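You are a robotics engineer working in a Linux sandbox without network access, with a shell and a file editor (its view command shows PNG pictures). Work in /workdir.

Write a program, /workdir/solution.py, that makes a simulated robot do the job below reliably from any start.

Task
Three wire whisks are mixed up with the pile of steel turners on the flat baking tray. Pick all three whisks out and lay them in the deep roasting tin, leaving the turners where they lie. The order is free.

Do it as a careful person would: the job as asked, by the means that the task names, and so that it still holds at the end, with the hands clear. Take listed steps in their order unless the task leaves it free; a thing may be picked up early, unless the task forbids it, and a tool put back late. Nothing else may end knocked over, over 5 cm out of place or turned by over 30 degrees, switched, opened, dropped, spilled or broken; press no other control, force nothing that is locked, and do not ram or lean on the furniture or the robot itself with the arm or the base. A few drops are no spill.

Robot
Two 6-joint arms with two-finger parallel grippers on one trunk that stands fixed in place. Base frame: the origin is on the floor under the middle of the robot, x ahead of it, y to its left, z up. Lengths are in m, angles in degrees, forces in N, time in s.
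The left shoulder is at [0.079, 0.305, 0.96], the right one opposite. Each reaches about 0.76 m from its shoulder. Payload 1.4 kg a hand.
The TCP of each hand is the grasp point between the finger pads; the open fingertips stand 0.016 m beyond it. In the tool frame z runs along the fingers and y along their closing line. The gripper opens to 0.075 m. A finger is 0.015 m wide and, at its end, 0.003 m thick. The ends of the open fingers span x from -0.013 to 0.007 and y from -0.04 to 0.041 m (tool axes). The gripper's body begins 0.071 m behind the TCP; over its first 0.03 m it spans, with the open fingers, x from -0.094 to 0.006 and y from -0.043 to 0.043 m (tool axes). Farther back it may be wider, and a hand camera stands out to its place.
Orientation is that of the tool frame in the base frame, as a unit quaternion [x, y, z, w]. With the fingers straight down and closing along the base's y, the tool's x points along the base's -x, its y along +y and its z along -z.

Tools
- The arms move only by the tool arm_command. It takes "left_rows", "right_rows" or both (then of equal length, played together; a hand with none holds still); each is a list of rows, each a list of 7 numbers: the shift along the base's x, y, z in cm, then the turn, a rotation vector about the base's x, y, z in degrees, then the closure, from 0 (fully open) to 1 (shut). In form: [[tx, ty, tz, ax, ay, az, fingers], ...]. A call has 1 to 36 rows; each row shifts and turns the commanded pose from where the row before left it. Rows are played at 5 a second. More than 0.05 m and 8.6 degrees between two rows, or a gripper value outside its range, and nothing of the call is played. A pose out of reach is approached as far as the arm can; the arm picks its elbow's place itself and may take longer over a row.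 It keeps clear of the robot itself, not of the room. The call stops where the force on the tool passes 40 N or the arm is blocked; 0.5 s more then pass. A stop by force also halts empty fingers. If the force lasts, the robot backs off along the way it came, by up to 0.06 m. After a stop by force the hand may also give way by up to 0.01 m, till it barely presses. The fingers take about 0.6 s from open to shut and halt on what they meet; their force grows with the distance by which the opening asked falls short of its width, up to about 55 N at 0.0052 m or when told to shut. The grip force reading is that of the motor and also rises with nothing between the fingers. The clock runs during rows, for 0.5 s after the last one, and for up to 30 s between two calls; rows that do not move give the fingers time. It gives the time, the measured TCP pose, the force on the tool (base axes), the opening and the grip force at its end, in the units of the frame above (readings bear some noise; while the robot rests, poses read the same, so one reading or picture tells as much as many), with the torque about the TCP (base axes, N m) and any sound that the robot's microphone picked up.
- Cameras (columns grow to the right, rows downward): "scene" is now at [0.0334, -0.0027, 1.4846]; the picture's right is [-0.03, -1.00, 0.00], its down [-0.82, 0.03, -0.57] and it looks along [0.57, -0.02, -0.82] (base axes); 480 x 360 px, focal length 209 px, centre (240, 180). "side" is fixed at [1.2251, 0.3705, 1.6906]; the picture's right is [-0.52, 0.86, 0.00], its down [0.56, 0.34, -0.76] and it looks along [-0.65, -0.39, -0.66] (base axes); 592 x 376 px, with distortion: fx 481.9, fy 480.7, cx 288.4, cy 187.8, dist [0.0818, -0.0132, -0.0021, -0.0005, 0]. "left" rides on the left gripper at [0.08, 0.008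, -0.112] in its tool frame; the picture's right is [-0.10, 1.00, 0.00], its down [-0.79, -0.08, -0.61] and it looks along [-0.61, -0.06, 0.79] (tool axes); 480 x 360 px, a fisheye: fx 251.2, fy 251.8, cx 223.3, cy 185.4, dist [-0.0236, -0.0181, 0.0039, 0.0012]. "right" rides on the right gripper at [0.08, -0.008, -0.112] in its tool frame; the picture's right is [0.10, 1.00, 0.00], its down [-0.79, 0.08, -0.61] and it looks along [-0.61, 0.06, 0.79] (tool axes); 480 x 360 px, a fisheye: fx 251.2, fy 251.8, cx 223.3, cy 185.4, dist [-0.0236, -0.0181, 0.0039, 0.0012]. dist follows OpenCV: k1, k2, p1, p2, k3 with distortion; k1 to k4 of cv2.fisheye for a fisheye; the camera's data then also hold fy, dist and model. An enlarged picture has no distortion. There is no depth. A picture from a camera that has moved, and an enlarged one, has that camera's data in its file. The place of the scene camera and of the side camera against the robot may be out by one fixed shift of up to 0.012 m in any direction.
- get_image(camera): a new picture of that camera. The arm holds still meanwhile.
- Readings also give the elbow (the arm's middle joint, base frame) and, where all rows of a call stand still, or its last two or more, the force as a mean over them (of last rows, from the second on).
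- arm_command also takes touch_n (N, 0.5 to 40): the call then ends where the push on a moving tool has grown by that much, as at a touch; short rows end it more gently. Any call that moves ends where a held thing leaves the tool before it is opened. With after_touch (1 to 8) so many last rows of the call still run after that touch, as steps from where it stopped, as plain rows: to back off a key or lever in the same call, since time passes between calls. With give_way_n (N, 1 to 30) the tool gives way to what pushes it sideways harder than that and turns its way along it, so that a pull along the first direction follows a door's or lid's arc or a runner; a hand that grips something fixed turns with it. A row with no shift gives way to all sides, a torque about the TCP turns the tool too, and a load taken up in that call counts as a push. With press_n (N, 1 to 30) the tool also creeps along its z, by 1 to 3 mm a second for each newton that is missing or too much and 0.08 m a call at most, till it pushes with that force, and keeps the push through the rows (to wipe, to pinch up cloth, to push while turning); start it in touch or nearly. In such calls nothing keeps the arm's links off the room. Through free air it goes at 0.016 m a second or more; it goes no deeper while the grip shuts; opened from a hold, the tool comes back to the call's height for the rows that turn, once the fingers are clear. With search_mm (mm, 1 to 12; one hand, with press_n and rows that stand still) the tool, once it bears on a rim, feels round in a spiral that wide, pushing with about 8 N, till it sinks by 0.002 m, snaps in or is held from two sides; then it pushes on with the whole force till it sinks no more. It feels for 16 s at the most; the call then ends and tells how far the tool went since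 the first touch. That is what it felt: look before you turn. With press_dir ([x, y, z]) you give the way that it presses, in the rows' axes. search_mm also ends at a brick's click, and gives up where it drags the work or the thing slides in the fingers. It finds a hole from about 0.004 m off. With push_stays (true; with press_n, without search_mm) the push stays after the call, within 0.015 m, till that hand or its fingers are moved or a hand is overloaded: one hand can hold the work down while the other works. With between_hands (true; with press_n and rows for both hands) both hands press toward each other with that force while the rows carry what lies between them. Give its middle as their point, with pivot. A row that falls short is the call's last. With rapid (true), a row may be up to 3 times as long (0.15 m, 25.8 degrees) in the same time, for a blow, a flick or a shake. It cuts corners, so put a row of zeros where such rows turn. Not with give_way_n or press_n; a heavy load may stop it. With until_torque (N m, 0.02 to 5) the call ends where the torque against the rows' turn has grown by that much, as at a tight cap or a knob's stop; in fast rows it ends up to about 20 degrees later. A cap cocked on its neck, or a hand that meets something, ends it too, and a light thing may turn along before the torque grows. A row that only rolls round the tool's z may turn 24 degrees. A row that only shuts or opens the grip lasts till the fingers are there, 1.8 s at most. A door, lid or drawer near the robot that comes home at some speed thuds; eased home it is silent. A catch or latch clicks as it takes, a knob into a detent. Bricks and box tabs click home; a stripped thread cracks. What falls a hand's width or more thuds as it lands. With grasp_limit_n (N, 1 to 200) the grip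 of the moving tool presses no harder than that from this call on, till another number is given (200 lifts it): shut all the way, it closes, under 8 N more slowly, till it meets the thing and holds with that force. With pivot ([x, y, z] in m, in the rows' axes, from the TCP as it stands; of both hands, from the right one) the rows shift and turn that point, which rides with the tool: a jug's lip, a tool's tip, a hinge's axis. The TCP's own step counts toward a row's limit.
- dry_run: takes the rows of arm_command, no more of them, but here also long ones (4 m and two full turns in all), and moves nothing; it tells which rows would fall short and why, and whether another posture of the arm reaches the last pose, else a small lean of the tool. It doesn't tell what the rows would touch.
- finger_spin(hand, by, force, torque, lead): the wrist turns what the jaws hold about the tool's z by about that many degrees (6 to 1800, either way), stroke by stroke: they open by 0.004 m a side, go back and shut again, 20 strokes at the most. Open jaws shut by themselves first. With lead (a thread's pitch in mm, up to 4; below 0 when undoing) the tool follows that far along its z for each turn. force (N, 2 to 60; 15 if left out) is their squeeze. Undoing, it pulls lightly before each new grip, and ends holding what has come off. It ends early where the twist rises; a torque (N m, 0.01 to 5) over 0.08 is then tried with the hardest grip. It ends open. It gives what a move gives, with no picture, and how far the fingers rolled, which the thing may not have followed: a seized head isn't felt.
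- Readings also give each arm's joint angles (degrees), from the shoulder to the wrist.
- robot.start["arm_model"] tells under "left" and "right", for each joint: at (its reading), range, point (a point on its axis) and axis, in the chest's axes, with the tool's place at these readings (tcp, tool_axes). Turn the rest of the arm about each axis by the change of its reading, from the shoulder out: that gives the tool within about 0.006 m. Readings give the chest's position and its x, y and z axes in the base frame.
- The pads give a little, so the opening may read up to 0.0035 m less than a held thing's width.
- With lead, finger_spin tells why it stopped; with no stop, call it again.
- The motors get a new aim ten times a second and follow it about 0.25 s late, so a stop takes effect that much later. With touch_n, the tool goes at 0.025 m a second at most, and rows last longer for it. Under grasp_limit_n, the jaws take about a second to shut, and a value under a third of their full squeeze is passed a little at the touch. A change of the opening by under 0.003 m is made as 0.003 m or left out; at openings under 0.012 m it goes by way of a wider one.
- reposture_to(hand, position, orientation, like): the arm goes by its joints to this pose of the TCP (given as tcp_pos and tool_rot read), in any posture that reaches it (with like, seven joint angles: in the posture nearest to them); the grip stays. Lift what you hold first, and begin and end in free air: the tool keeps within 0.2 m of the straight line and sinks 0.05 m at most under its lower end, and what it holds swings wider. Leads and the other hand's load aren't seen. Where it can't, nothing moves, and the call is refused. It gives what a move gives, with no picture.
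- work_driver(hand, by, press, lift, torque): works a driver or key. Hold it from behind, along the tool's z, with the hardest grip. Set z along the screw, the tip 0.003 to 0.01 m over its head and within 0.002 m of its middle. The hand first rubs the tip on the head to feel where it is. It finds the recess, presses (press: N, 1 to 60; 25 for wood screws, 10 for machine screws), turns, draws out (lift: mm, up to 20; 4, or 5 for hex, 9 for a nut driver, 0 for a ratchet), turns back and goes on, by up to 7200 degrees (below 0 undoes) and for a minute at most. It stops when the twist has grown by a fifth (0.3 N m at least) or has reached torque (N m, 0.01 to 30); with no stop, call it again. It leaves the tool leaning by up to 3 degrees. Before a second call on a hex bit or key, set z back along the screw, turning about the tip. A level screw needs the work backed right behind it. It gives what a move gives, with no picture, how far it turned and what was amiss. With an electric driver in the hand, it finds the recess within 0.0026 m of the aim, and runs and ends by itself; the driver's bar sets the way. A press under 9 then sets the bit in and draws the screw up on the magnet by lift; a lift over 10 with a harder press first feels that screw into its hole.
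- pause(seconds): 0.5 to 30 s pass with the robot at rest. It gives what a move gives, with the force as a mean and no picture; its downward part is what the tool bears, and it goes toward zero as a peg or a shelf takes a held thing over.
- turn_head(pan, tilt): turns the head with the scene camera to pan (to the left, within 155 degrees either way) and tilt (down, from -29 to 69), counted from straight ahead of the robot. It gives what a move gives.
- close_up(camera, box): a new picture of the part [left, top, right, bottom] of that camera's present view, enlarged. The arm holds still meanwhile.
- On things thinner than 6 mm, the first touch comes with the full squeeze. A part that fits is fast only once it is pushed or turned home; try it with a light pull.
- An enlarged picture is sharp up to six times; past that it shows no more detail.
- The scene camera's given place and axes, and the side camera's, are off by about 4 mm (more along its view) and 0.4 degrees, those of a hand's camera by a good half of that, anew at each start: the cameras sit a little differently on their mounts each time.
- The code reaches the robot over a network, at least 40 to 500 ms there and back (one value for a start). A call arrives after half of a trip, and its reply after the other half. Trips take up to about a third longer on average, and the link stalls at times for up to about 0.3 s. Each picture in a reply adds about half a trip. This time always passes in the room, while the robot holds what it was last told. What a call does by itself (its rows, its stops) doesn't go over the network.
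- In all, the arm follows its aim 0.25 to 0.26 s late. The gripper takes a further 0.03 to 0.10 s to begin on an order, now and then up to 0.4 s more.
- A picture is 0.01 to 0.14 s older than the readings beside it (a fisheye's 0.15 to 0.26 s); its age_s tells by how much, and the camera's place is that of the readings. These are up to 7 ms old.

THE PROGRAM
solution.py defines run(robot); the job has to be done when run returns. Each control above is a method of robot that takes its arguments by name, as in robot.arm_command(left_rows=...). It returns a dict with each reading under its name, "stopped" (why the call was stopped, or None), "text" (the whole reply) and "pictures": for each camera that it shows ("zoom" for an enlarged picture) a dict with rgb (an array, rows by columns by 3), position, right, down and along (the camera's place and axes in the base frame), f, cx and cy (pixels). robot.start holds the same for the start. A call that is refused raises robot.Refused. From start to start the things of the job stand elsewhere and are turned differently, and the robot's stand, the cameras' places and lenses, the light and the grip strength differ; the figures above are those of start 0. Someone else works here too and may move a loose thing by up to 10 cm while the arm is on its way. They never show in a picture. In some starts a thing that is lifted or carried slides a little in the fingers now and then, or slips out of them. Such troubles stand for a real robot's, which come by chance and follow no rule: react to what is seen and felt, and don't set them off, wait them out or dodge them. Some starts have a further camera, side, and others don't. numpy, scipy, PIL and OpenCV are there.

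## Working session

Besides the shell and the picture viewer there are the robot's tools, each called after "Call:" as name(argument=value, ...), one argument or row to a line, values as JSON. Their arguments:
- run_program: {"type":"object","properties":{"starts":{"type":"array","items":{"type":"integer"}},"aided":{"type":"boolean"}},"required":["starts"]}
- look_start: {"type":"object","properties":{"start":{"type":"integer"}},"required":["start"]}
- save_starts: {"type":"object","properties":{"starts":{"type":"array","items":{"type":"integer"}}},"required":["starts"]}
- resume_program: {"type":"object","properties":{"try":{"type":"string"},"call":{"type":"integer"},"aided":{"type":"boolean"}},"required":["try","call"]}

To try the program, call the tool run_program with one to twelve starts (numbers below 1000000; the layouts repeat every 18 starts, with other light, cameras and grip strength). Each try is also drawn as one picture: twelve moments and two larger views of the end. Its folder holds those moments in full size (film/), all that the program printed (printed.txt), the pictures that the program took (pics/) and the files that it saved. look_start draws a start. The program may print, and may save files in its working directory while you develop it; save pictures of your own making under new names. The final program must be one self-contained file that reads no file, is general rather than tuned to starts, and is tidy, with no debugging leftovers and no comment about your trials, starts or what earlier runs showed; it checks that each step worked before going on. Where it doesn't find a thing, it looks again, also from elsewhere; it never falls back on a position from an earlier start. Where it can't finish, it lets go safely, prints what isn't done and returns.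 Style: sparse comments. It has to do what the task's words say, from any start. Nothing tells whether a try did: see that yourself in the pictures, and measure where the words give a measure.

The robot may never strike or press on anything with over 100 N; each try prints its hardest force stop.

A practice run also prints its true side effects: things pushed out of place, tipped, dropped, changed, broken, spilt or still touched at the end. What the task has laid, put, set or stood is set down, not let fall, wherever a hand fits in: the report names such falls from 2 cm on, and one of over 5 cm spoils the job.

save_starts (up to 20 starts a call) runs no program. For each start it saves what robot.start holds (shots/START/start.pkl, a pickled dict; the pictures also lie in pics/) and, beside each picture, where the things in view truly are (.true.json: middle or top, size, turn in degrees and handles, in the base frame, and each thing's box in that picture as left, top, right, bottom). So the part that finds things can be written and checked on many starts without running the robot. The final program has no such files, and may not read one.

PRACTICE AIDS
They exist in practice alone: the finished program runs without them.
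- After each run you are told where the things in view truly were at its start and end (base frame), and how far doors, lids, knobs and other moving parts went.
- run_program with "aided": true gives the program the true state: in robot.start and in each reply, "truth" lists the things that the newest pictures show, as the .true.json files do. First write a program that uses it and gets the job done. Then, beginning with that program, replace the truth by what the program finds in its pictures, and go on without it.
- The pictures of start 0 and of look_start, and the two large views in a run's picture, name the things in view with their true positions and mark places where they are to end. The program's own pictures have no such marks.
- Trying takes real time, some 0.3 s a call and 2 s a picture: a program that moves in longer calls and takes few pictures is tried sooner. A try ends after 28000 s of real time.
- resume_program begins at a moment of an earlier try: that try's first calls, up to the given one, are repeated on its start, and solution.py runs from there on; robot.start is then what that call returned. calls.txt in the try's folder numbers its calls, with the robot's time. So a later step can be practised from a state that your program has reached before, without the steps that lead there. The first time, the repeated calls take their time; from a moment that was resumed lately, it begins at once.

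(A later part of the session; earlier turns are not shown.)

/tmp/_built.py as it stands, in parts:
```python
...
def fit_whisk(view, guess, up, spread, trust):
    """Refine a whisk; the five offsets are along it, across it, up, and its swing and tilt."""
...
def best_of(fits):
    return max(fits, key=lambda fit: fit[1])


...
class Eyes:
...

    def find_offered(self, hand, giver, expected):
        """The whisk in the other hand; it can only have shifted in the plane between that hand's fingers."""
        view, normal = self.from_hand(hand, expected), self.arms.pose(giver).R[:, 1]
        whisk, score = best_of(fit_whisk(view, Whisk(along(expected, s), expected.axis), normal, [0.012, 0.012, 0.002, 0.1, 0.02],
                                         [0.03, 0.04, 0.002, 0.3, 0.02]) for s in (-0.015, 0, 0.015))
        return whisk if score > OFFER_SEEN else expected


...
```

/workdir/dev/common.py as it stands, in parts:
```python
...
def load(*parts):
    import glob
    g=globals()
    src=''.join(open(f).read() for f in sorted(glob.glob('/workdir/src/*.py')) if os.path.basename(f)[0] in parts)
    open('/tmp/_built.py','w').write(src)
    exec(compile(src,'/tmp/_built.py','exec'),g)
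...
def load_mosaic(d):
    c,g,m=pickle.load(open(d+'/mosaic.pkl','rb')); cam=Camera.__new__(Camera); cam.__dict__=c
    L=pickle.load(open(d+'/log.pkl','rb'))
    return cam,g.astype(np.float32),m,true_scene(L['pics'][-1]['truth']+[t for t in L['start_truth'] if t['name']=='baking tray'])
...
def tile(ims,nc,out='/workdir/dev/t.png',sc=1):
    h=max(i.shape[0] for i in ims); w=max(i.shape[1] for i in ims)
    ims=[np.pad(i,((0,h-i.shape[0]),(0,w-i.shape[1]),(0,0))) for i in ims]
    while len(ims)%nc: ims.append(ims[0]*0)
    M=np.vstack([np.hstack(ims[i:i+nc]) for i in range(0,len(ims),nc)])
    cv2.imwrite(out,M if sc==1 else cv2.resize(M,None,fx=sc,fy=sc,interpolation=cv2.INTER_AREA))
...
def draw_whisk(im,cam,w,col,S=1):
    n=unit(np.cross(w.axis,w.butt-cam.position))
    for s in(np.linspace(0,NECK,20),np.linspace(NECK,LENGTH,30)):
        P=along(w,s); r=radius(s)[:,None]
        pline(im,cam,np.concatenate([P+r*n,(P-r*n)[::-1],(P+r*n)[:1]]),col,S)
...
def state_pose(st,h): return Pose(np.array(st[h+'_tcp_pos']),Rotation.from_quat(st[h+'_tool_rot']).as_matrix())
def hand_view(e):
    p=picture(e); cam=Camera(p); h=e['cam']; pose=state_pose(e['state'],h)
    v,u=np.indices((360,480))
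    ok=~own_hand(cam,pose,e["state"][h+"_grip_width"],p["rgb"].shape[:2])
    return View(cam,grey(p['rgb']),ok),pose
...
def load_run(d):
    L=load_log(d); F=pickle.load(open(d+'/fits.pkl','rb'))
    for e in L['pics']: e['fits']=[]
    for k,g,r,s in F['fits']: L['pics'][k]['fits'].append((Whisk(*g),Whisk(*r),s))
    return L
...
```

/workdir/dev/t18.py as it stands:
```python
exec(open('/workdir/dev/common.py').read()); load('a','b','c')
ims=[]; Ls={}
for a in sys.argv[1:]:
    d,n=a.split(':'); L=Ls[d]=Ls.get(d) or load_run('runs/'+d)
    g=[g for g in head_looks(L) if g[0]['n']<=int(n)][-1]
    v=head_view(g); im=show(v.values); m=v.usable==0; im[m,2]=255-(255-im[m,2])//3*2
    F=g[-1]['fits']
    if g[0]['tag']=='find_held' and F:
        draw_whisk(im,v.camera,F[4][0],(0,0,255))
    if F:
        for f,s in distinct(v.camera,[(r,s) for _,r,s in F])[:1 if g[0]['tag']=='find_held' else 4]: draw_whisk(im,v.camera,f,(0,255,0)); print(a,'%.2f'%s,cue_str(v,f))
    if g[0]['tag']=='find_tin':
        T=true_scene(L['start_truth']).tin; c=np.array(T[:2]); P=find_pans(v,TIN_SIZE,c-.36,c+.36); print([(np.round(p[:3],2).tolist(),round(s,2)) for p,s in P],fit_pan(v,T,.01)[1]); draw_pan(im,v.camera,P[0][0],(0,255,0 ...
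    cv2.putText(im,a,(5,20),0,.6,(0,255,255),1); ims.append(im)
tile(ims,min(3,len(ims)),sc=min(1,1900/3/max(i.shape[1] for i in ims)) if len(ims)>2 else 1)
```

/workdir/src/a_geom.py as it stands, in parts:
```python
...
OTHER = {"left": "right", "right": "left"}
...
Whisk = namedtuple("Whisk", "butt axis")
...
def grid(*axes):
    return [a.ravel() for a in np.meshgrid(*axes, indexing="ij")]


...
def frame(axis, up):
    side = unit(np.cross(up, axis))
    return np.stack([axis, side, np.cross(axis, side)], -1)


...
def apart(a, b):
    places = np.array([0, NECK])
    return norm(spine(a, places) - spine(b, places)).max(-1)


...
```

Call:
run_program(
  starts=[41,21,25,59,73,74,75,76,77,79,80,81],
  aided=true,
)

```text
start 41: the program ran to its end; ended at 329 s after 172 calls; force stops 0; side effects: none; picture: runs/017_start41/film.png
truly, at the start (base frame, m): whisk middle [0.591, 0.305, 0.895], turned -87.0 degrees; sheet top [0.553, -0.125, 0.864], turned 166.0 degrees; whisk middle [0.499, 0.297, 0.9], turned -90.0 degrees; whisk middle [0.394, 0.306, 0.896], turned -86.0 degrees; turner middle [0.505, 0.306, 0.87], turned -180.0 degrees; baking tray middle [0.515, 0.307, 0.87], turned 0.0 degrees; turner middle [0.505, 0.396, 0.87], turned 0.0 degrees; turner middle [0.505, 0.216, 0.87], turned 0.0 degrees; roasting tin middle [0.553, -0.125, 0.885], turned 166.0 degrees
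truly, at the end (base frame, m): whisk middle [0.549, -0.126, 0.882], turned -21.0 degrees; sheet top [0.553, -0.125, 0.864], turned 166.0 degrees; whisk middle [0.549, -0.048, 0.888], turned -7.0 degrees; whisk middle [0.535, -0.21, 0.882], turned -18.0 degrees
Setback: stopped in row 7 (left hand): the held thing left the tool; the commanded pose is now the measured one.
Done: all three whisks lie in the tin.

start 21: the program ran to its end; ended at 343 s after 168 calls; force stops 0; side effects: none; picture: runs/017_start21/film.png
truly, at the start (base frame, m): whisk middle [0.64, 0.098, 0.895], turned -87.0 degrees; sheet top [0.539, -0.267, 0.864], turned -168.0 degrees; whisk middle [0.55, 0.09, 0.9], turned -90.0 degrees; whisk middle [0.444, 0.099, 0.896], turned -86.0 degrees; roasting tin middle [0.539, -0.267, 0.885], turned -168.0 degrees; turner middle [0.555, 0.189, 0.87], turned 0.0 degrees; turner middle [0.555, 0.099, 0.87], turned -180.0 degrees; baking tray middle [0.565, 0.1, 0.87], turned 0.0 degrees; turner middle [0.555, 0.009, 0.87], turned 0.0 degrees
truly, at the end (base frame, m): whisk middle [0.586, -0.363, 0.882], turned 3.0 degrees; sheet top [0.539, -0.267, 0.864], turned -168.0 degrees; whisk middle [0.492, -0.195, 0.888], turned 3.0 degrees; whisk middle [0.59, -0.288, 0.882], turned 3.0 degrees
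Setback: stopped in row 8 (left hand): the held thing left the tool; the commanded pose is now the measured one.
Done: all three whisks lie in the tin.

start 25: the program ran to its end; ended at 320 s after 161 calls; force stops 0; side effects: none; picture: runs/017_start25/film.png
truly, at the start (base frame, m): whisk middle [0.591, 0.485, 0.895], turned -87.0 degrees; sheet top [0.676, 0.116, 0.864], turned 13.0 degrees; whisk middle [0.498, 0.474, 0.9], turned -90.0 degrees; whisk middle [0.393, 0.486, 0.896], turned -85.0 degrees; turner middle [0.505, 0.486, 0.87], turned -180.0 degrees; turner middle [0.505, 0.576, 0.87], turned 0.0 degrees; baking tray middle [0.515, 0.487, 0.87], turned 0.0 degrees; turner middle [0.505, 0.396, 0.87], turned 0.0 degrees
truly, at the end (base frame, m): whisk middle [0.666, 0.007, 0.882], turned 6.0 degrees; sheet top [0.676, 0.116, 0.864], turned 13.0 degrees; whisk middle [0.645, 0.114, 0.882], turned 8.0 degrees; whisk middle [0.637, 0.186, 0.888], turned 3.0 degrees
Done: all three whisks lie in the tin.

start 59: the program ran to its end; ended at 292 s after 175 calls; force stops 0; side effects: none; picture: runs/017_start59/film.png
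truly, at the start (base frame, m): whisk middle [0.591, 0.305, 0.895], turned -87.0 degrees; sheet top [0.553, -0.125, 0.864], turned 166.0 degrees; whisk middle [0.499, 0.297, 0.9], turned -90.0 degrees; whisk middle [0.394, 0.306, 0.896], turned -86.0 degrees; turner middle [0.505, 0.306, 0.87], turned -180.0 degrees; baking tray middle [0.515, 0.307, 0.87], turned 0.0 degrees; turner middle [0.505, 0.396, 0.87], turned 0.0 degrees; turner middle [0.505, 0.216, 0.87], turned 0.0 degrees; roasting tin middle [0.553, -0.125, 0.885], turned 166.0 degrees
truly, at the end (base frame, m): whisk middle [0.546, -0.035, 0.882], turned -18.0 degrees; sheet top [0.553, -0.125, 0.864], turned 166.0 degrees; whisk middle [0.581, -0.136, 0.882], turned -18.0 degrees; whisk middle [0.516, -0.195, 0.882], turned -15.0 degrees
Done: all three whisks lie in the tin.

start 73: the program ran to its end; ended at 241 s after 129 calls; force stops 0; side effects: none; picture: runs/017_start73/film.png
truly, at the start (base frame, m): whisk middle [0.641, 0.101, 0.895], turned -87.0 degrees; sheet top [0.542, -0.331, 0.864], turned -45.0 degrees; whisk middle [0.549, 0.093, 0.9], turned -90.0 degrees; whisk middle [0.444, 0.102, 0.896], turned -86.0 degrees; roasting tin middle [0.542, -0.331, 0.885], turned -45.0 degrees; turner middle [0.555, 0.192, 0.87], turned 0.0 degrees; turner middle [0.555, 0.102, 0.87], turned -180.0 degrees; baking tray middle [0.565, 0.103, 0.87], turned 0.0 degrees; turner middle [0.555, 0.012, 0.87], turned 0.0 degrees
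truly, at the end (base frame, m): whisk middle [0.599, -0.238, 0.878], turned -43.0 degrees; sheet top [0.542, -0.331, 0.864], turned -45.0 degrees; whisk middle [0.518, -0.314, 0.888], turned 132.0 degrees; whisk middle [0.449, -0.385, 0.888], turned 135.0 degrees
Done: all three whisks lie in the tin.

start 74: the program ran to its end; ended at 330 s after 149 calls; force stops 0; side effects: none; picture: runs/017_start74/film.png
truly, at the start (base frame, m): whisk middle [0.564, 0.268, 0.895], turned -86.0 degrees; sheet top [0.595, -0.157, 0.864], turned -94.0 degrees; whisk middle [0.475, 0.262, 0.9], turned -91.0 degrees; whisk middle [0.369, 0.27, 0.896], turned -86.0 degrees; turner middle [0.481, 0.27, 0.87], turned -180.0 degrees; baking tray middle [0.491, 0.271, 0.87], turned 0.0 degrees; turner middle [0.481, 0.36, 0.87], turned 0.0 degrees; turner middle [0.481, 0.18, 0.87], turned 0.0 degrees; roasting tin middle [0.595, -0.157, 0.885], turned -94.0 degrees
truly, at the end (base frame, m): whisk middle [0.695, -0.12, 0.878], turned 86.0 degrees; sheet top [0.595, -0.157, 0.864], turned -94.0 degrees; whisk middle [0.605, -0.181, 0.878], turned 86.0 degrees; whisk middle [0.528, -0.117, 0.892], turned -93.0 degrees
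Done: all three whisks lie in the tin.

start 75: the program ran to its end; ended at 303 s after 157 calls; force stops 0; side effects: none; picture: runs/017_start75/film.png
truly, at the start (base frame, m): whisk middle [0.64, 0.098, 0.895], turned -87.0 degrees; sheet top [0.539, -0.267, 0.864], turned -168.0 degrees; whisk middle [0.55, 0.09, 0.9], turned -90.0 degrees; whisk middle [0.444, 0.099, 0.896], turned -86.0 degrees; roasting tin middle [0.539, -0.267, 0.885], turned -168.0 degrees; turner middle [0.555, 0.189, 0.87], turned 0.0 degrees; turner middle [0.555, 0.099, 0.87], turned -180.0 degrees; baking tray middle [0.565, 0.1, 0.87], turned 0.0 degrees; turner middle [0.555, 0.009, 0.87], turned 0.0 degrees
truly, at the end (base frame, m): whisk middle [0.522, -0.348, 0.878], turned 14.0 degrees; sheet top [0.539, -0.267, 0.864], turned -168.0 degrees; whisk middle [0.5, -0.171, 0.888], turned 14.0 degrees; whisk middle [0.572, -0.261, 0.882], turned 7.0 degrees
Done: all three whisks lie in the tin.

start 76: the program ran to its end; ended at 328 s after 168 calls; force stops 0; side effects: none; picture: runs/017_start76/film.png
truly, at the start (base frame, m): whisk middle [0.591, 0.225, 0.895], turned -87.0 degrees; sheet top [0.691, -0.137, 0.864], turned -7.0 degrees; whisk middle [0.499, 0.218, 0.9], turned -90.0 degrees; whisk middle [0.393, 0.226, 0.896], turned -85.0 degrees; turner middle [0.505, 0.226, 0.87], turned -180.0 degrees; turner middle [0.505, 0.316, 0.87], turned 0.0 degrees; baking tray middle [0.515, 0.227, 0.87], turned 0.0 degrees; roasting tin middle [0.691, -0.137, 0.885], turned -7.0 degrees; turner middle [0.505, 0.136, 0.87], turned 0.0 degrees
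truly, at the end (base frame, m): whisk middle [0.672, -0.03, 0.882], turned -16.0 degrees; sheet top [0.691, -0.137, 0.864], turned -7.0 degrees; whisk middle [0.67, -0.116, 0.878], turned -5.0 degrees; whisk middle [0.656, -0.214, 0.882], turned -11.0 degrees
Done: all three whisks lie in the tin.

start 77: the program ran to its end; ended at 287 s after 168 calls; force stops 0; side effects: none; picture: runs/017_start77/film.png
truly, at the start (base frame, m): whisk middle [0.591, 0.305, 0.895], turned -87.0 degrees; sheet top [0.553, -0.125, 0.864], turned 166.0 degrees; whisk middle [0.499, 0.298, 0.9], turned -90.0 degrees; whisk middle [0.394, 0.306, 0.896], turned -86.0 degrees; turner middle [0.505, 0.306, 0.87], turned -180.0 degrees; baking tray middle [0.515, 0.307, 0.87], turned 0.0 degrees; turner middle [0.505, 0.396, 0.87], turned 0.0 degrees; turner middle [0.505, 0.216, 0.87], turned 0.0 degrees; roasting tin middle [0.553, -0.125, 0.885], turned 166.0 degrees
truly, at the end (base frame, m): whisk middle [0.548, -0.033, 0.882], turned -13.0 degrees; sheet top [0.553, -0.125, 0.864], turned 166.0 degrees; whisk middle [0.524, -0.104, 0.882], turned -16.0 degrees; whisk middle [0.535, -0.205, 0.882], turned -17.0 degrees
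Done: all three whisks lie in the tin.

start 79: the simulator could not run this start; take another

start 80: the program ran to its end; ended at 480 s after 245 calls; force stops 0; side effects: none; picture: runs/017_start80/film.png
truly, at the start (base frame, m): whisk middle [0.591, 0.264, 0.895], turned -87.0 degrees; sheet top [0.532, -0.218, 0.864], turned -57.0 degrees; whisk middle [0.499, 0.256, 0.9], turned -90.0 degrees; whisk middle [0.394, 0.265, 0.896], turned -86.0 degrees; turner middle [0.505, 0.265, 0.87], turned -180.0 degrees; turner middle [0.505, 0.355, 0.87], turned 0.0 degrees; roasting tin middle [0.532, -0.218, 0.885], turned -57.0 degrees; baking tray middle [0.515, 0.266, 0.87], turned 0.0 degrees; turner middle [0.505, 0.175, 0.87], turned 0.0 degrees
truly, at the end (base frame, m): whisk middle [0.554, -0.236, 0.882], turned -61.0 degrees; sheet top [0.532, -0.218, 0.864], turned -57.0 degrees; whisk middle [0.476, -0.306, 0.882], turned -64.0 degrees; whisk middle [0.636, -0.194, 0.882], turned -53.0 degrees
Setback: stopped in row 7 (left hand): the held thing left the tool; the commanded pose is now the measured one.
Setback: the fingers did not close on the handle.
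Done: all three whisks lie in the tin.

start 81: the program ran to its end; ended at 493 s after 272 calls; force stops 0; side effects: none; picture: runs/017_start81/film.png
truly, at the start (base frame, m): whisk middle [0.641, 0.293, 0.895], turned -87.0 degrees; sheet top [0.689, -0.145, 0.864], turned -34.0 degrees; whisk middle [0.549, 0.286, 0.9], turned -90.0 degrees; whisk middle [0.444, 0.294, 0.896], turned -85.0 degrees; turner middle [0.555, 0.294, 0.87], turned -180.0 degrees; baking tray middle [0.565, 0.295, 0.87], turned 0.0 degrees; turner middle [0.555, 0.384, 0.87], turned 0.0 degrees; turner middle [0.555, 0.204, 0.87], turned 0.0 degrees; roasting tin middle [0.689, -0.145, 0.885], turned -34.0 degrees
truly, at the end (base frame, m): whisk middle [0.71, -0.039, 0.882], turned -37.0 degrees; sheet top [0.689, -0.145, 0.864], turned -34.0 degrees; whisk middle [0.714, -0.142, 0.882], turned -33.0 degrees; whisk middle [0.615, -0.174, 0.878], turned -24.0 degrees
Setback: stopped in row 7 (left hand): the held thing left the tool; the commanded pose is now the measured one.
Setback: stopped in row 8 (left hand): the held thing left the tool; the commanded pose is now the measured one.
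Setback: there is no way to bring the whisk to the tin.
Done: all three whisks lie in the tin.
```

```bash
cd /workdir; cut -c1-260 runs/017_start81/events.txt | grep -v "offered\|tin same" | head -70; echo; cut -c1-260 runs/017_start80/events.txt | grep -B14 -A6 "did not close"
```

```text
t6 c12 survey tin [ 0.686 -0.143  2.537] tray [ 0.563  0.299 -0.006] (0.633 0.293 0.895 y-87 t5) (0.439 0.294 0.895 y-85 t5) (0.546 0.276 0.895 y-91 t5) [2.38, 2.27, 2.05, 1.46, 1.26] TRUE (0.641 0.293 0.895 y-87 t7) (0.547 0.271 0.900 y-90 t2) (0.443 0.294 0.
t6 c12 choose ('left', 0.1, '(0.439 0.294 0.895 y-85 t5)', 's0.093', 'ax', [-1.0, 0.0, 0.0], 'roll5')
t31 c15 lying left (0.451 0.296 0.895 y-87 t4) d16 [2.01, 1.78, 1.5, 1.22] TRUE (0.443 0.294 0.896 y-86 t3)
t36 c18 centre (0.448 0.296 0.895 y-87 t4) d4 [2.06]
t39 c19 reach left [ 2. -2.  2.] lag [ 2. -0.  5.] F [-3.9, 0.1, 1.0]
t40 c20 grip left 0 0.0198 F [-4.0, 0.3, -0.2]
t43 c21 FAILED transfer stopped in row 7 (left hand): the held thing left the tool; the commanded pose is now the measured one
t44 c22 grip left 0.042 0.0418 F [-2.8, 0.5, -1.1]
t54 c25 recovered
t54 c35 survey tin [ 0.684 -0.145  2.534] tray [ 0.563  0.299 -0.007] (0.633 0.293 0.895 y-87 t5) (0.545 0.273 0.895 y-91 t4) (0.434 0.333 0.898 y-91 t3) [2.43, 2.37, 2.05, 1.46, 1.26] TRUE (0.641 0.293 0.895 y-87 t7) (0.547 0.271 0.900 y-90 t2) (0.440 0.331 0
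t54 c35 choose ('left', 0.3, '(0.545 0.273 0.895 y-91 t4)', 's0.093', 'ax', [-1.0, 0.0, 0.0], 'roll15')
t78 c38 lying left (0.556 0.271 0.895 y-92 t5) d13 [1.96, 1.86, 1.64, 1.56] TRUE (0.547 0.271 0.900 y-90 t2)
t84 c41 centre (0.554 0.271 0.895 y-90 t5) d7 [2.06]
t87 c42 reach left [ 1. -0.  2.] lag [ 2.  1. 10.] F [-2.9, 0.9, 3.6]
t88 c43 grip left 0 0.0186 F [-0.6, 0.3, 3.5]
t90 c44 FAILED transfer stopped in row 8 (left hand): the held thing left the tool; the commanded pose is now the measured one
t92 c45 grip left 0.042 0.0426 F [5.6, -0.3, 2.5]
t102 c48 recovered
t102 c58 survey tin [ 0.684 -0.144  2.538] tray [ 0.563  0.299 -0.006] (0.633 0.293 0.895 y-87 t5) (0.434 0.333 0.898 y-91 t3) (0.556 0.274 0.895 y-93 t5) [2.38, 2.38, 2.06, 1.46, 1.26] TRUE (0.641 0.293 0.895 y-87 t7) (0.557 0.270 0.900 y-92 t2) (0.440 0.331 
t102 c58 choose ('left', 0.4, '(0.434 0.333 0.898 y-91 t3)', 's0.093', 'ax', [-1.0, 0.0, 0.0], 'roll10')
t126 c61 lying left (0.448 0.333 0.898 y-90 t4) d13 [2.03, 1.82, 1.34, 1.31] TRUE (0.440 0.331 0.898 y-89 t4)
t131 c64 centre (0.444 0.333 0.898 y-89 t4) d7 [1.99]
t134 c65 reach left [ 1. -1.  1.] lag [ 2. -0.  6.] F [-2.8, 0.9, 2.6]
t136 c66 grip left 0 0.019 F [-0.3, 0.1, 0.5]
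t148 c69 routed left w 0.019 believed (0.525 0.004 1.041 y1 t-1)
t148 c71 swing left 0 [1.86, 0.82, 0.67, 0.54] believed (0.525 0.004 1.041 y1 t-1) fit (0.519 0.006 1.037 y-2 t-6) TRUE (0.532 0.011 1.029 y-6 t72)
t162 c75 reach right [-3. -1. -3.] lag [-1. -6. -1.] F [-4.3, -1.7, -2.8]
t165 c78 reach right [-1.  1. -0.] lag [-2. -4. -1.] F [-4.4, -1.9, -2.1]
t166 c79 reach right [-0.  2. -0.] lag [-2. -3. -1.] F [-7.2, -3.2, -3.7]
t168 c80 grip right 0 0.022 F [-0.8, -0.2, -0.1]
t169 c81 grip left 0.042 0.0418 F [-4.8, 0.4, 0.2]
t179 c84 handed over cost0.5 taken s0.039 [-0.94  0.    0.34] roll50
t184 c86 routed right w 0.022 believed (0.591 -0.199 1.067 y-37 t18)
t190 c93 reach right [1. 1. 4.] lag [-5. -0. -1.] F [-0.2, -0.3, -0.4]
t192 c94 grip right 0.042 0.0422 F [1.9, 1.1, 1.4]
t192 c94 set down right cost0.4 (0.603 -0.198 0.888 y-35 t5)
t201 c107 survey tin [ 0.683 -0.144  2.538] tray [ 0.563  0.299 -0.006] (0.633 0.293 0.895 y-87 t5) (0.555 0.274 0.895 y-93 t5) (0.612 -0.174 0.887 y-24 t5) [2.39, 2.24, 2.06, 1.45, 1.28] TRUE (0.641 0.293 0.895 y-87 t7) (0.557 0.270 0.900 y-92 t2) (0.615 -0.1
t201 c107 choose ('left', 0.9, '(0.633 0.293 0.895 y-87 t5)', 's0.093', 'ax', [-1.0, 0.0, 0.0], 'roll25')
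t225 c110 lying left (0.652 0.295 0.895 y-87 t5) d21 [1.92, 1.51, 1.17, 1.09] TRUE (0.641 0.293 0.895 y-87 t7)
t229 c113 centre (0.647 0.295 0.895 y-86 t5) d8 [1.9]
t233 c115 reach left [ 1. -0.  7.] lag [ 2.  1. 21.] F [-6.7, 0.4, 3.5]
t234 c116 grip left 0 0.0175 F [-4.6, -1.0, 1.9]
t246 c119 routed left w 0.0171 believed (0.526 0.003 1.048 y1 t-1)
t246 c121 swing left 0 [1.79, 0.91, 0.63, 0.53] believed (0.526 0.003 1.048 y1 t-1) fit (0.519 0.002 1.046 y-1 t-7) TRUE (0.535 0.009 1.032 y-5 t97)
t258 c125 reach right [-3.  0. -2.] lag [-3. -2.  2.] F [-5.1, -2.3, -4.1]
t261 c128 reach right [-1. -1. -0.] lag [-4. -3.  1.] F [-4.1, -2.1, -1.8]
t262 c129 reach right [1. 0. 1.] lag [-3. -2.  2.] F [-3.7, -1.9, -2.8]
t264 c130 grip right 0 0.0205 F [-2.1, -2.3, 0.5]
t265 c131 grip left 0.042 0.0422 F [-4.6, 1.1, -1.1]
t275 c134 handed over cost4.9 taken s0.039 [-0.94  0.    0.34] roll50
t279 c136 routed right w 0.0194 believed (0.621 -0.075 1.041 y-41 t16)
t285 c143 reach right [ 0.  0. -0.] lag [-6.  0. -4.] F [-12.3, -6.5, -3.0]
t286 c144 grip right 0.042 0.0426 F [-4.6, -2.1, -1.1]
t286 c144 set down right cost4.9 (0.705 -0.050 0.888 y-35 t5)
t298 c158 survey tin [ 0.683 -0.144  2.533] tray [ 0.563  0.298 -0.002] (0.555 0.274 0.895 y-93 t5) (0.613 -0.173 0.887 y-24 t5) (0.702 -0.042 0.887 y-34 t5) [2.45, 2.45, 2.27, 1.45, 1.41] TRUE (0.710 -0.039 0.882 y-37 t120) (0.557 0.271 0.900 y-92 t2) (0.615 
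t298 c158 choose ('left', 2.7, '(0.555 0.274 0.895 y-93 t5)', 's0.093', 'ax', [-1.0, 0.0, 0.0], 'roll15')
t315 c161 lying left (0.566 0.271 0.895 y-94 t5) d13 [1.96, 1.58, 1.33, 1.26] TRUE (0.557 0.271 0.900 y-92 t2)
t318 c164 centre (0.562 0.271 0.895 y-93 t5) d8 [2.06]
t322 c166 reach left [1. 0. 3.] lag [ 2.  1. 11.] F [-2.4, 0.9, 2.6]
t323 c167 grip left 0 0.0186 F [-5.5, 0.0, 1.4]
t335 c170 routed left w 0.0186 believed (0.525 0.004 1.044 y1 t-1)
t335 c172 swing left 28 [1.72, 1.5, 0.8, 0.57] believed (0.525 0.004 1.044 y1 t-1) fit (0.551 -0.036 1.028 y-26 t-9) TRUE (0.535 0.015 1.033 y-4 t77)
t340 c174 routed left w 0.0186 believed (0.518 -0.034 1.041 y-29 t-2)
t340 c176 swing left -26 [1.55, 1.36, 0.72, 0.47] believed (0.518 -0.034 1.041 y-29 t-2) fit (0.517 -0.006 1.047 y-4 t5) TRUE (0.535 -0.001 1.036 y-7 t79)
t345 c178 routed left w 0.0186 believed (0.525 -0.002 1.034 y-0 t-2)
t345 c180 swing left 27 [1.55, 1.51, 0.89, 0.69] believed (0.525 -0.002 1.034 y-0 t-2) fit (0.556 -0.036 1.023 y-27 t-9) TRUE (0.533 0.008 1.022 y-3 t78)
t350 c182 routed left w 0.0186 believed (0.519 -0.036 1.034 y-29 t-3)
t350 c184 swing left -28 [1.52, 1.41, 0.76, 0.63] believed (0.519 -0.036 1.034 y-29 t-3) fit (0.521 -0.006 1.039 y-2 t6) TRUE (0.536 0.000 1.029 y-6 t79)
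t354 c186 routed left w 0.0186 believed (0.522 -0.001 1.040 y-0 t-1)
t354 c188 swing left 27 [1.57, 1.55, 0.9, 0.68] believed (0.522 -0.001 1.040 y-0 t-1) fit (0.551 -0.037 1.027 y-26 t-9) TRUE (0.531 0.009 1.028 y-4 t78)

t218 c103 swing left 0 [2.13, 1.17, 0.79, 0.41] believed (0.524 -0.016 1.044 y-14 t-2) fit (0.515 -0.030 1.041 y-13 t-3) TRUE (0.517 -0.023 1.042 y-18 t99)
t230 c106 offered (0.493 -0.119 1.003 y-9 t-0) exp (0.524 -0.016 1.044 y-14 t-2) s0.106 [1.24] TRUE (0.517 -0.023 1.042 y-19 t99)
t235 c107 reach right [-0.  2.  6.] lag [2. 1. 5.] F [-0.8, 1.2, 3.9]
t235 c109 offered (0.506 -0.188 0.978 y-17 t-3) exp (0.493 -0.119 1.003 y-9 t-0) s0.056 [1.3, 0.61] TRUE (0.476 -0.306 0.882 y-64 t120)
t239 c110 reach right [-4. -0. -1.] lag [-2.  0.  4.] F [-0.7, -1.2, 1.8]
t240 c111 reach right [ 0. -0. -2.] lag [-1. -0.  2.] F [-3.5, 0.1, 1.9]
t242 c112 grip right 0 0.0 F [1.9, -1.4, 0.8]
t244 c113 grip right 0.0597 0.0597 F [-2.1, 0.0, -0.2]
t246 c115 reach right [ 1.  0. -0.] lag [-2. -1. -2.] F [-3.1, -1.3, -1.2]
t248 c116 grip right 0 0.0 F [-1.9, -0.3, -0.5]
t250 c117 grip right 0.0597 0.0594 F [-1.7, -0.2, 0.2]
t250 c118 reach right [-1. -0.  2.] lag [-4. -0. -0.] F [-4.1, 0.0, -1.8]
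t252 c119 grip right 0 0.0 F [-2.5, -1.6, 0.8]
t254 c120 grip right 0.0597 0.06 F [-3.3, -0.5, -0.7]
t254 c120 hand_over RAISED the fingers did not close on the handle [1.23, 1.24, 1.24, 1.3, 0.59, 0.61]
t254 c120 FAILED transfer None
t271 c125 routed left w 0.0168 believed (0.487 0.266 1.038 y-91 t4)
t275 c127 reach left [ 7. -6. 10.] lag [ 6. -6. 12.] F [0.7, 0.5, 2.7]
t277 c129 grip left 0.042 0.042 F [-0.6, -0.8, 1.5]
t277 c129 set down left cost1.7 (0.490 0.267 0.896 y-90 t5)
t288 c132 recovered
```

```bash
cd /workdir; python3 dev/t18.py 017_start81:172 017_start81:176 017_start80:103; cp dev/t.png dev/t2.png; cat dev/t9.py; python3 dev/t9.py 017_start80:106 017_start80:109 017_start81:74 017_start81:77 017_start81:124 017_start81:127
```

```text
017_start81:172 1.72 58 42 17 85 52 73 15 21  0 42 14
017_start81:176 1.55 64 47 14 53 30 60 23 24  0 52 20
017_start80:103 2.13 72 58 17 79 50 61  7 12  0 56 20
exec(open('/workdir/dev/common.py').read()); load('a','b','c')
ims=[];Ls={}
for a in sys.argv[1:]:
    d,n=a.split(':'); L=Ls[d]=Ls.get(d) or load_run('runs/'+d)
    for i,e in enumerate(L['pics']):
        if e['n']==int(n) and e['cam'] in SIDE:
            v,pose=hand_view(e); im=(255*(cv2.imread(e['file'])/255)**.75).astype(np.uint8)
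            if e['fits']:
                draw_whisk(im,v.camera,e['fits'][0][0],(0,0,255))
                draw_whisk(im,v.camera,e['fits'][0][1],(255,255,0))
                f,s=distinct(v.camera,[(r,s) for g,r,s in e['fits']])[0]; draw_whisk(im,v.camera,f,(0,255,0))
                print(n,'%.2f'%s,cue_str(v,f),'f',v.camera.focal[0])
            cv2.putText(im,a,(5,470),0,.5,(0,255,255),1); ims.append(im)
tile(ims,3)
106 1.24 59 40 14 50 15 45 14 40 10 29 20 f 491.9
109 1.30 59 40 13 50 15 45 14 40  8 29 20 f 491.1
74 1.63 45 50 29 73 48 67 19 42  1 43 49 f 495.5
77 1.58 38 43 16 63 46 52 18 43  7 45 31 f 494.9
124 1.68 46 57 31 70 56 66 10 33  4 18 21 f 498.5
127 1.72 45 50 16 70 47 66 16 19  8 47 33 f 498.5
```

View /workdir/dev/t2.png

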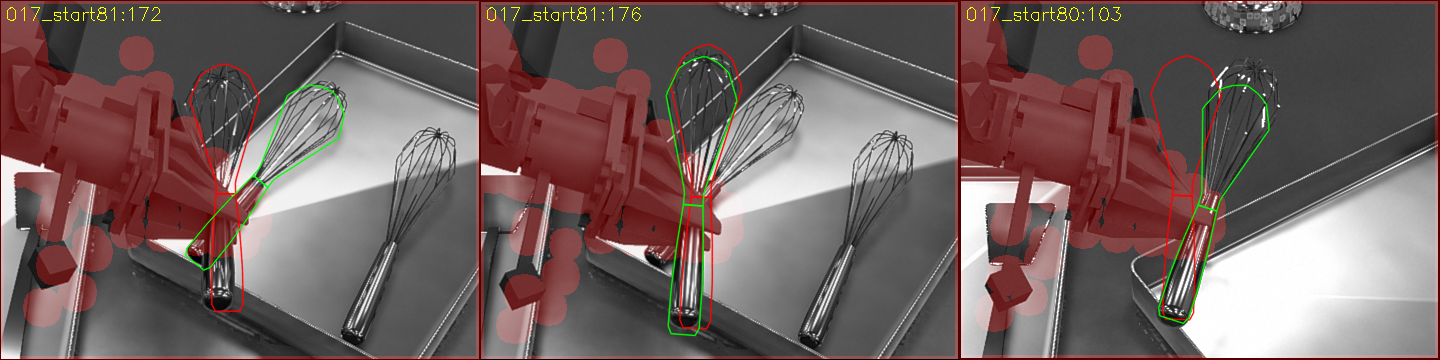

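View /workdir/dev/t.png

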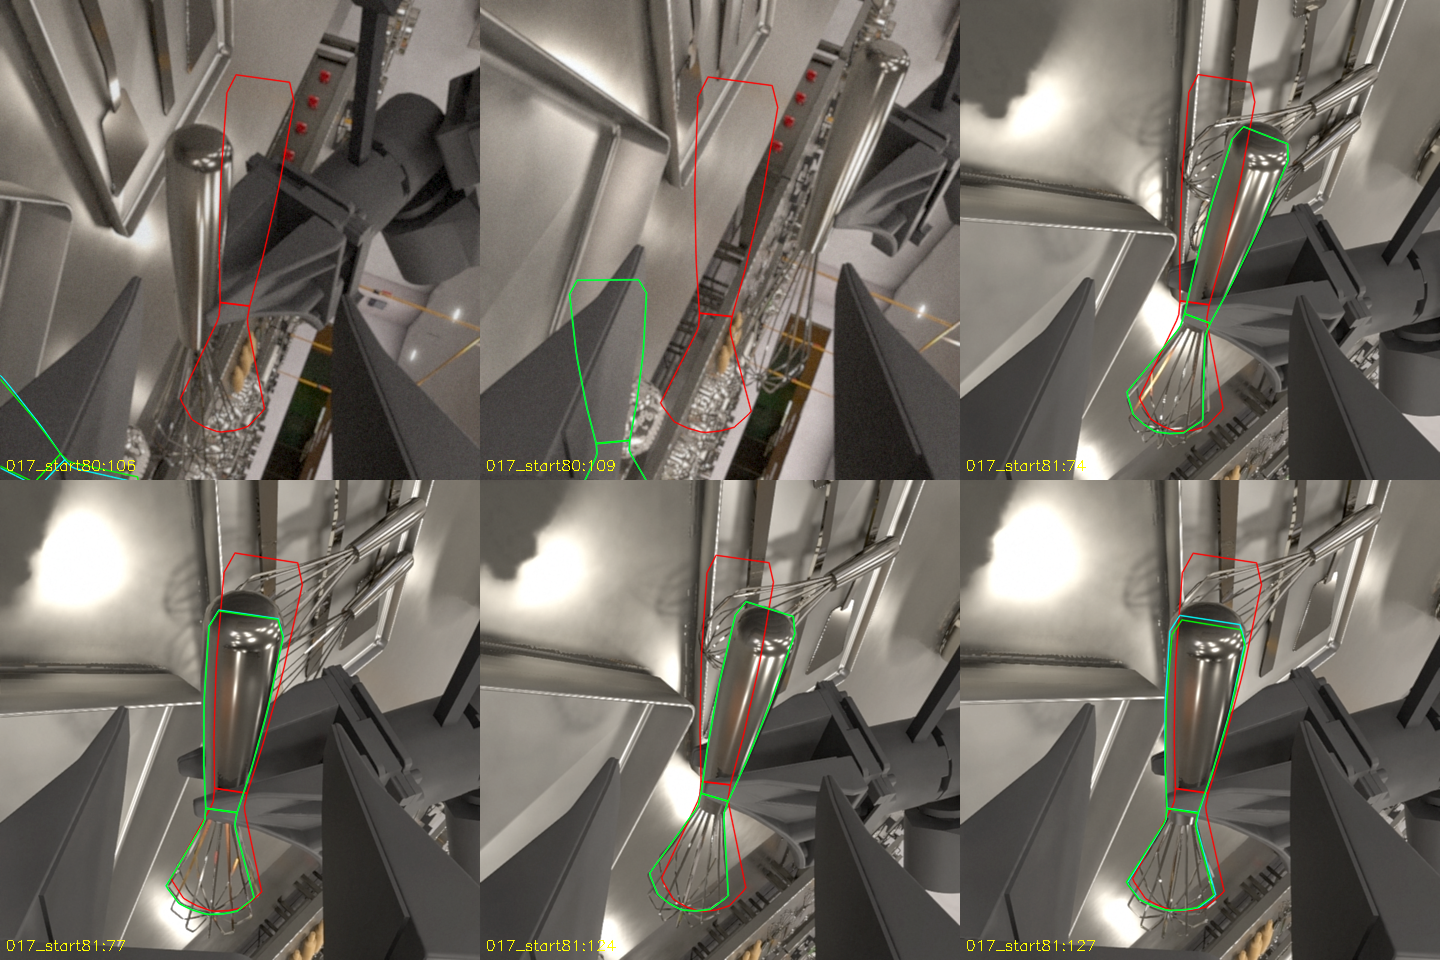

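```bash
cd /workdir; cat > dev/t21.py <<'E'
exec(open('/workdir/dev/common.py').read()); load('a','b','c')
import glob
rows=[];ims=[]
for d in sorted(glob.glob('runs/'+sys.argv[1]+'_*')):
    if not os.path.exists(d+'/log.pkl'): continue
    L=load_run(d)
    for e in L['pics']:
        if e['tag']=='find_offered' and e['zoom'] and e['fits']:
            v,pose=hand_view(e); exp=e['fits'][1][0]; giver=OTHER[e['cam']]; normal=state_pose(e['state'],giver).R[:,1]
            old,so=best_of((r,s) for g,r,s in e['fits'])
            axes=frame(exp.axis,normal)
            F=[fit_whisk(v,Whisk(exp.butt+axes@[a,b,0],exp.axis),normal,[0.012,0.008,0.002,0.1,0.02],[0.02,0.015,0.002,0.3,0.02]) for a,b in zip(*grid([-.01,.01],[-.016,0,.016]))]
            G=[f for f in F if apart(f[0],exp)<0.045]
            new,sn=best_of(G) if G else (exp,0)
            print(d[5:],e['n'],'old %.2f d%.0f new %.2f d%.0f diff%.0f n%d'%(so,1000*apart(old,exp),sn,1000*apart(new,exp),1000*apart(old,new),len(G)),flush=True)
            if apart(old,new)>0.008 or sn<1.15:
                im=(255*(cv2.imread(e['file'])/255)**.75).astype(np.uint8)
                draw_whisk(im,v.camera,exp,(0,0,255)); draw_whisk(im,v.camera,old,(255,255,0)); draw_whisk(im,v.camera,new,(0,255,0))
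                cv2.putText(im,'%s:%d %.2f %.2f'%(d[5:],e['n'],so,sn),(5,470),0,.5,(0,255,255),1); ims.append(im)
if ims: tile(ims[:20],5,out='dev/t_%s.png'%sys.argv[1],sc=.75)
E
(python3 dev/t21.py 016 > /tmp/o0 &  python3 dev/t21.py 017 > /tmp/o1; wait); cat /tmp/o0 /tmp/o1 | sort -k7,7 | head -30; cat /tmp/o0 /tmp/o1 | wc -l;  cat /tmp/o0 /tmp/o1 | awk '{print substr($8,2)}' | sort -n | tail -8 | xargs
```

```text
017_start80 109 old 1.30 d72 new 0.61 d17 diff80 n4
017_start80 106 old 1.24 d127 new 1.07 d30 diff101 n6
016_start59 149 old 1.18 d11 new 1.18 d12 diff4 n6
017_start59 83 old 1.20 d15 new 1.19 d15 diff1 n6
016_start70 30 old 1.20 d23 new 1.20 d20 diff7 n6
017_start59 138 old 1.19 d11 new 1.21 d11 diff4 n6
017_start77 81 old 1.23 d20 new 1.22 d20 diff1 n6
016_start59 90 old 1.23 d19 new 1.23 d19 diff1 n6
016_start61 118 old 1.23 d8 new 1.23 d11 diff3 n6
016_start61 176 old 1.23 d7 new 1.23 d7 diff0 n6
016_start41 86 old 1.27 d20 new 1.26 d24 diff8 n6
016_start41 172 old 1.27 d4 new 1.28 d8 diff6 n5
016_start59 93 old 1.29 d4 new 1.29 d4 diff0 n6
017_start41 31 old 1.29 d5 new 1.31 d5 diff1 n6
016_start59 32 old 1.33 d11 new 1.32 d11 diff0 n6
016_start68 72 old 1.32 d13 new 1.32 d13 diff1 n6
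017_start59 86 old 1.33 d9 new 1.33 d9 diff0 n6
017_start77 29 old 1.34 d7 new 1.33 d8 diff1 n6
017_start80 209 old 1.34 d10 new 1.34 d11 diff2 n6
016_start59 152 old 1.36 d4 new 1.36 d4 diff1 n6
016_start41 30 old 1.33 d9 new 1.37 d14 diff7 n6
016_start61 173 old 1.37 d15 new 1.37 d13 diff3 n6
016_start70 33 old 1.39 d19 new 1.37 d19 diff0 n6
017_start77 84 old 1.38 d22 new 1.37 d22 diff0 n6
017_start80 212 old 1.38 d2 new 1.37 d2 diff0 n6
017_start59 141 old 1.38 d13 new 1.39 d12 diff1 n6
017_start59 30 old 1.39 d8 new 1.39 d8 diff2 n6
017_start74 66 old 1.39 d4 new 1.39 d5 diff1 n6
016_start41 169 old 1.39 d20 new 1.40 d17 diff4 n6
016_start41 89 old 1.40 d5 new 1.40 d5 diff2 n6
112
24 26 27 28 30 30 31 33
```

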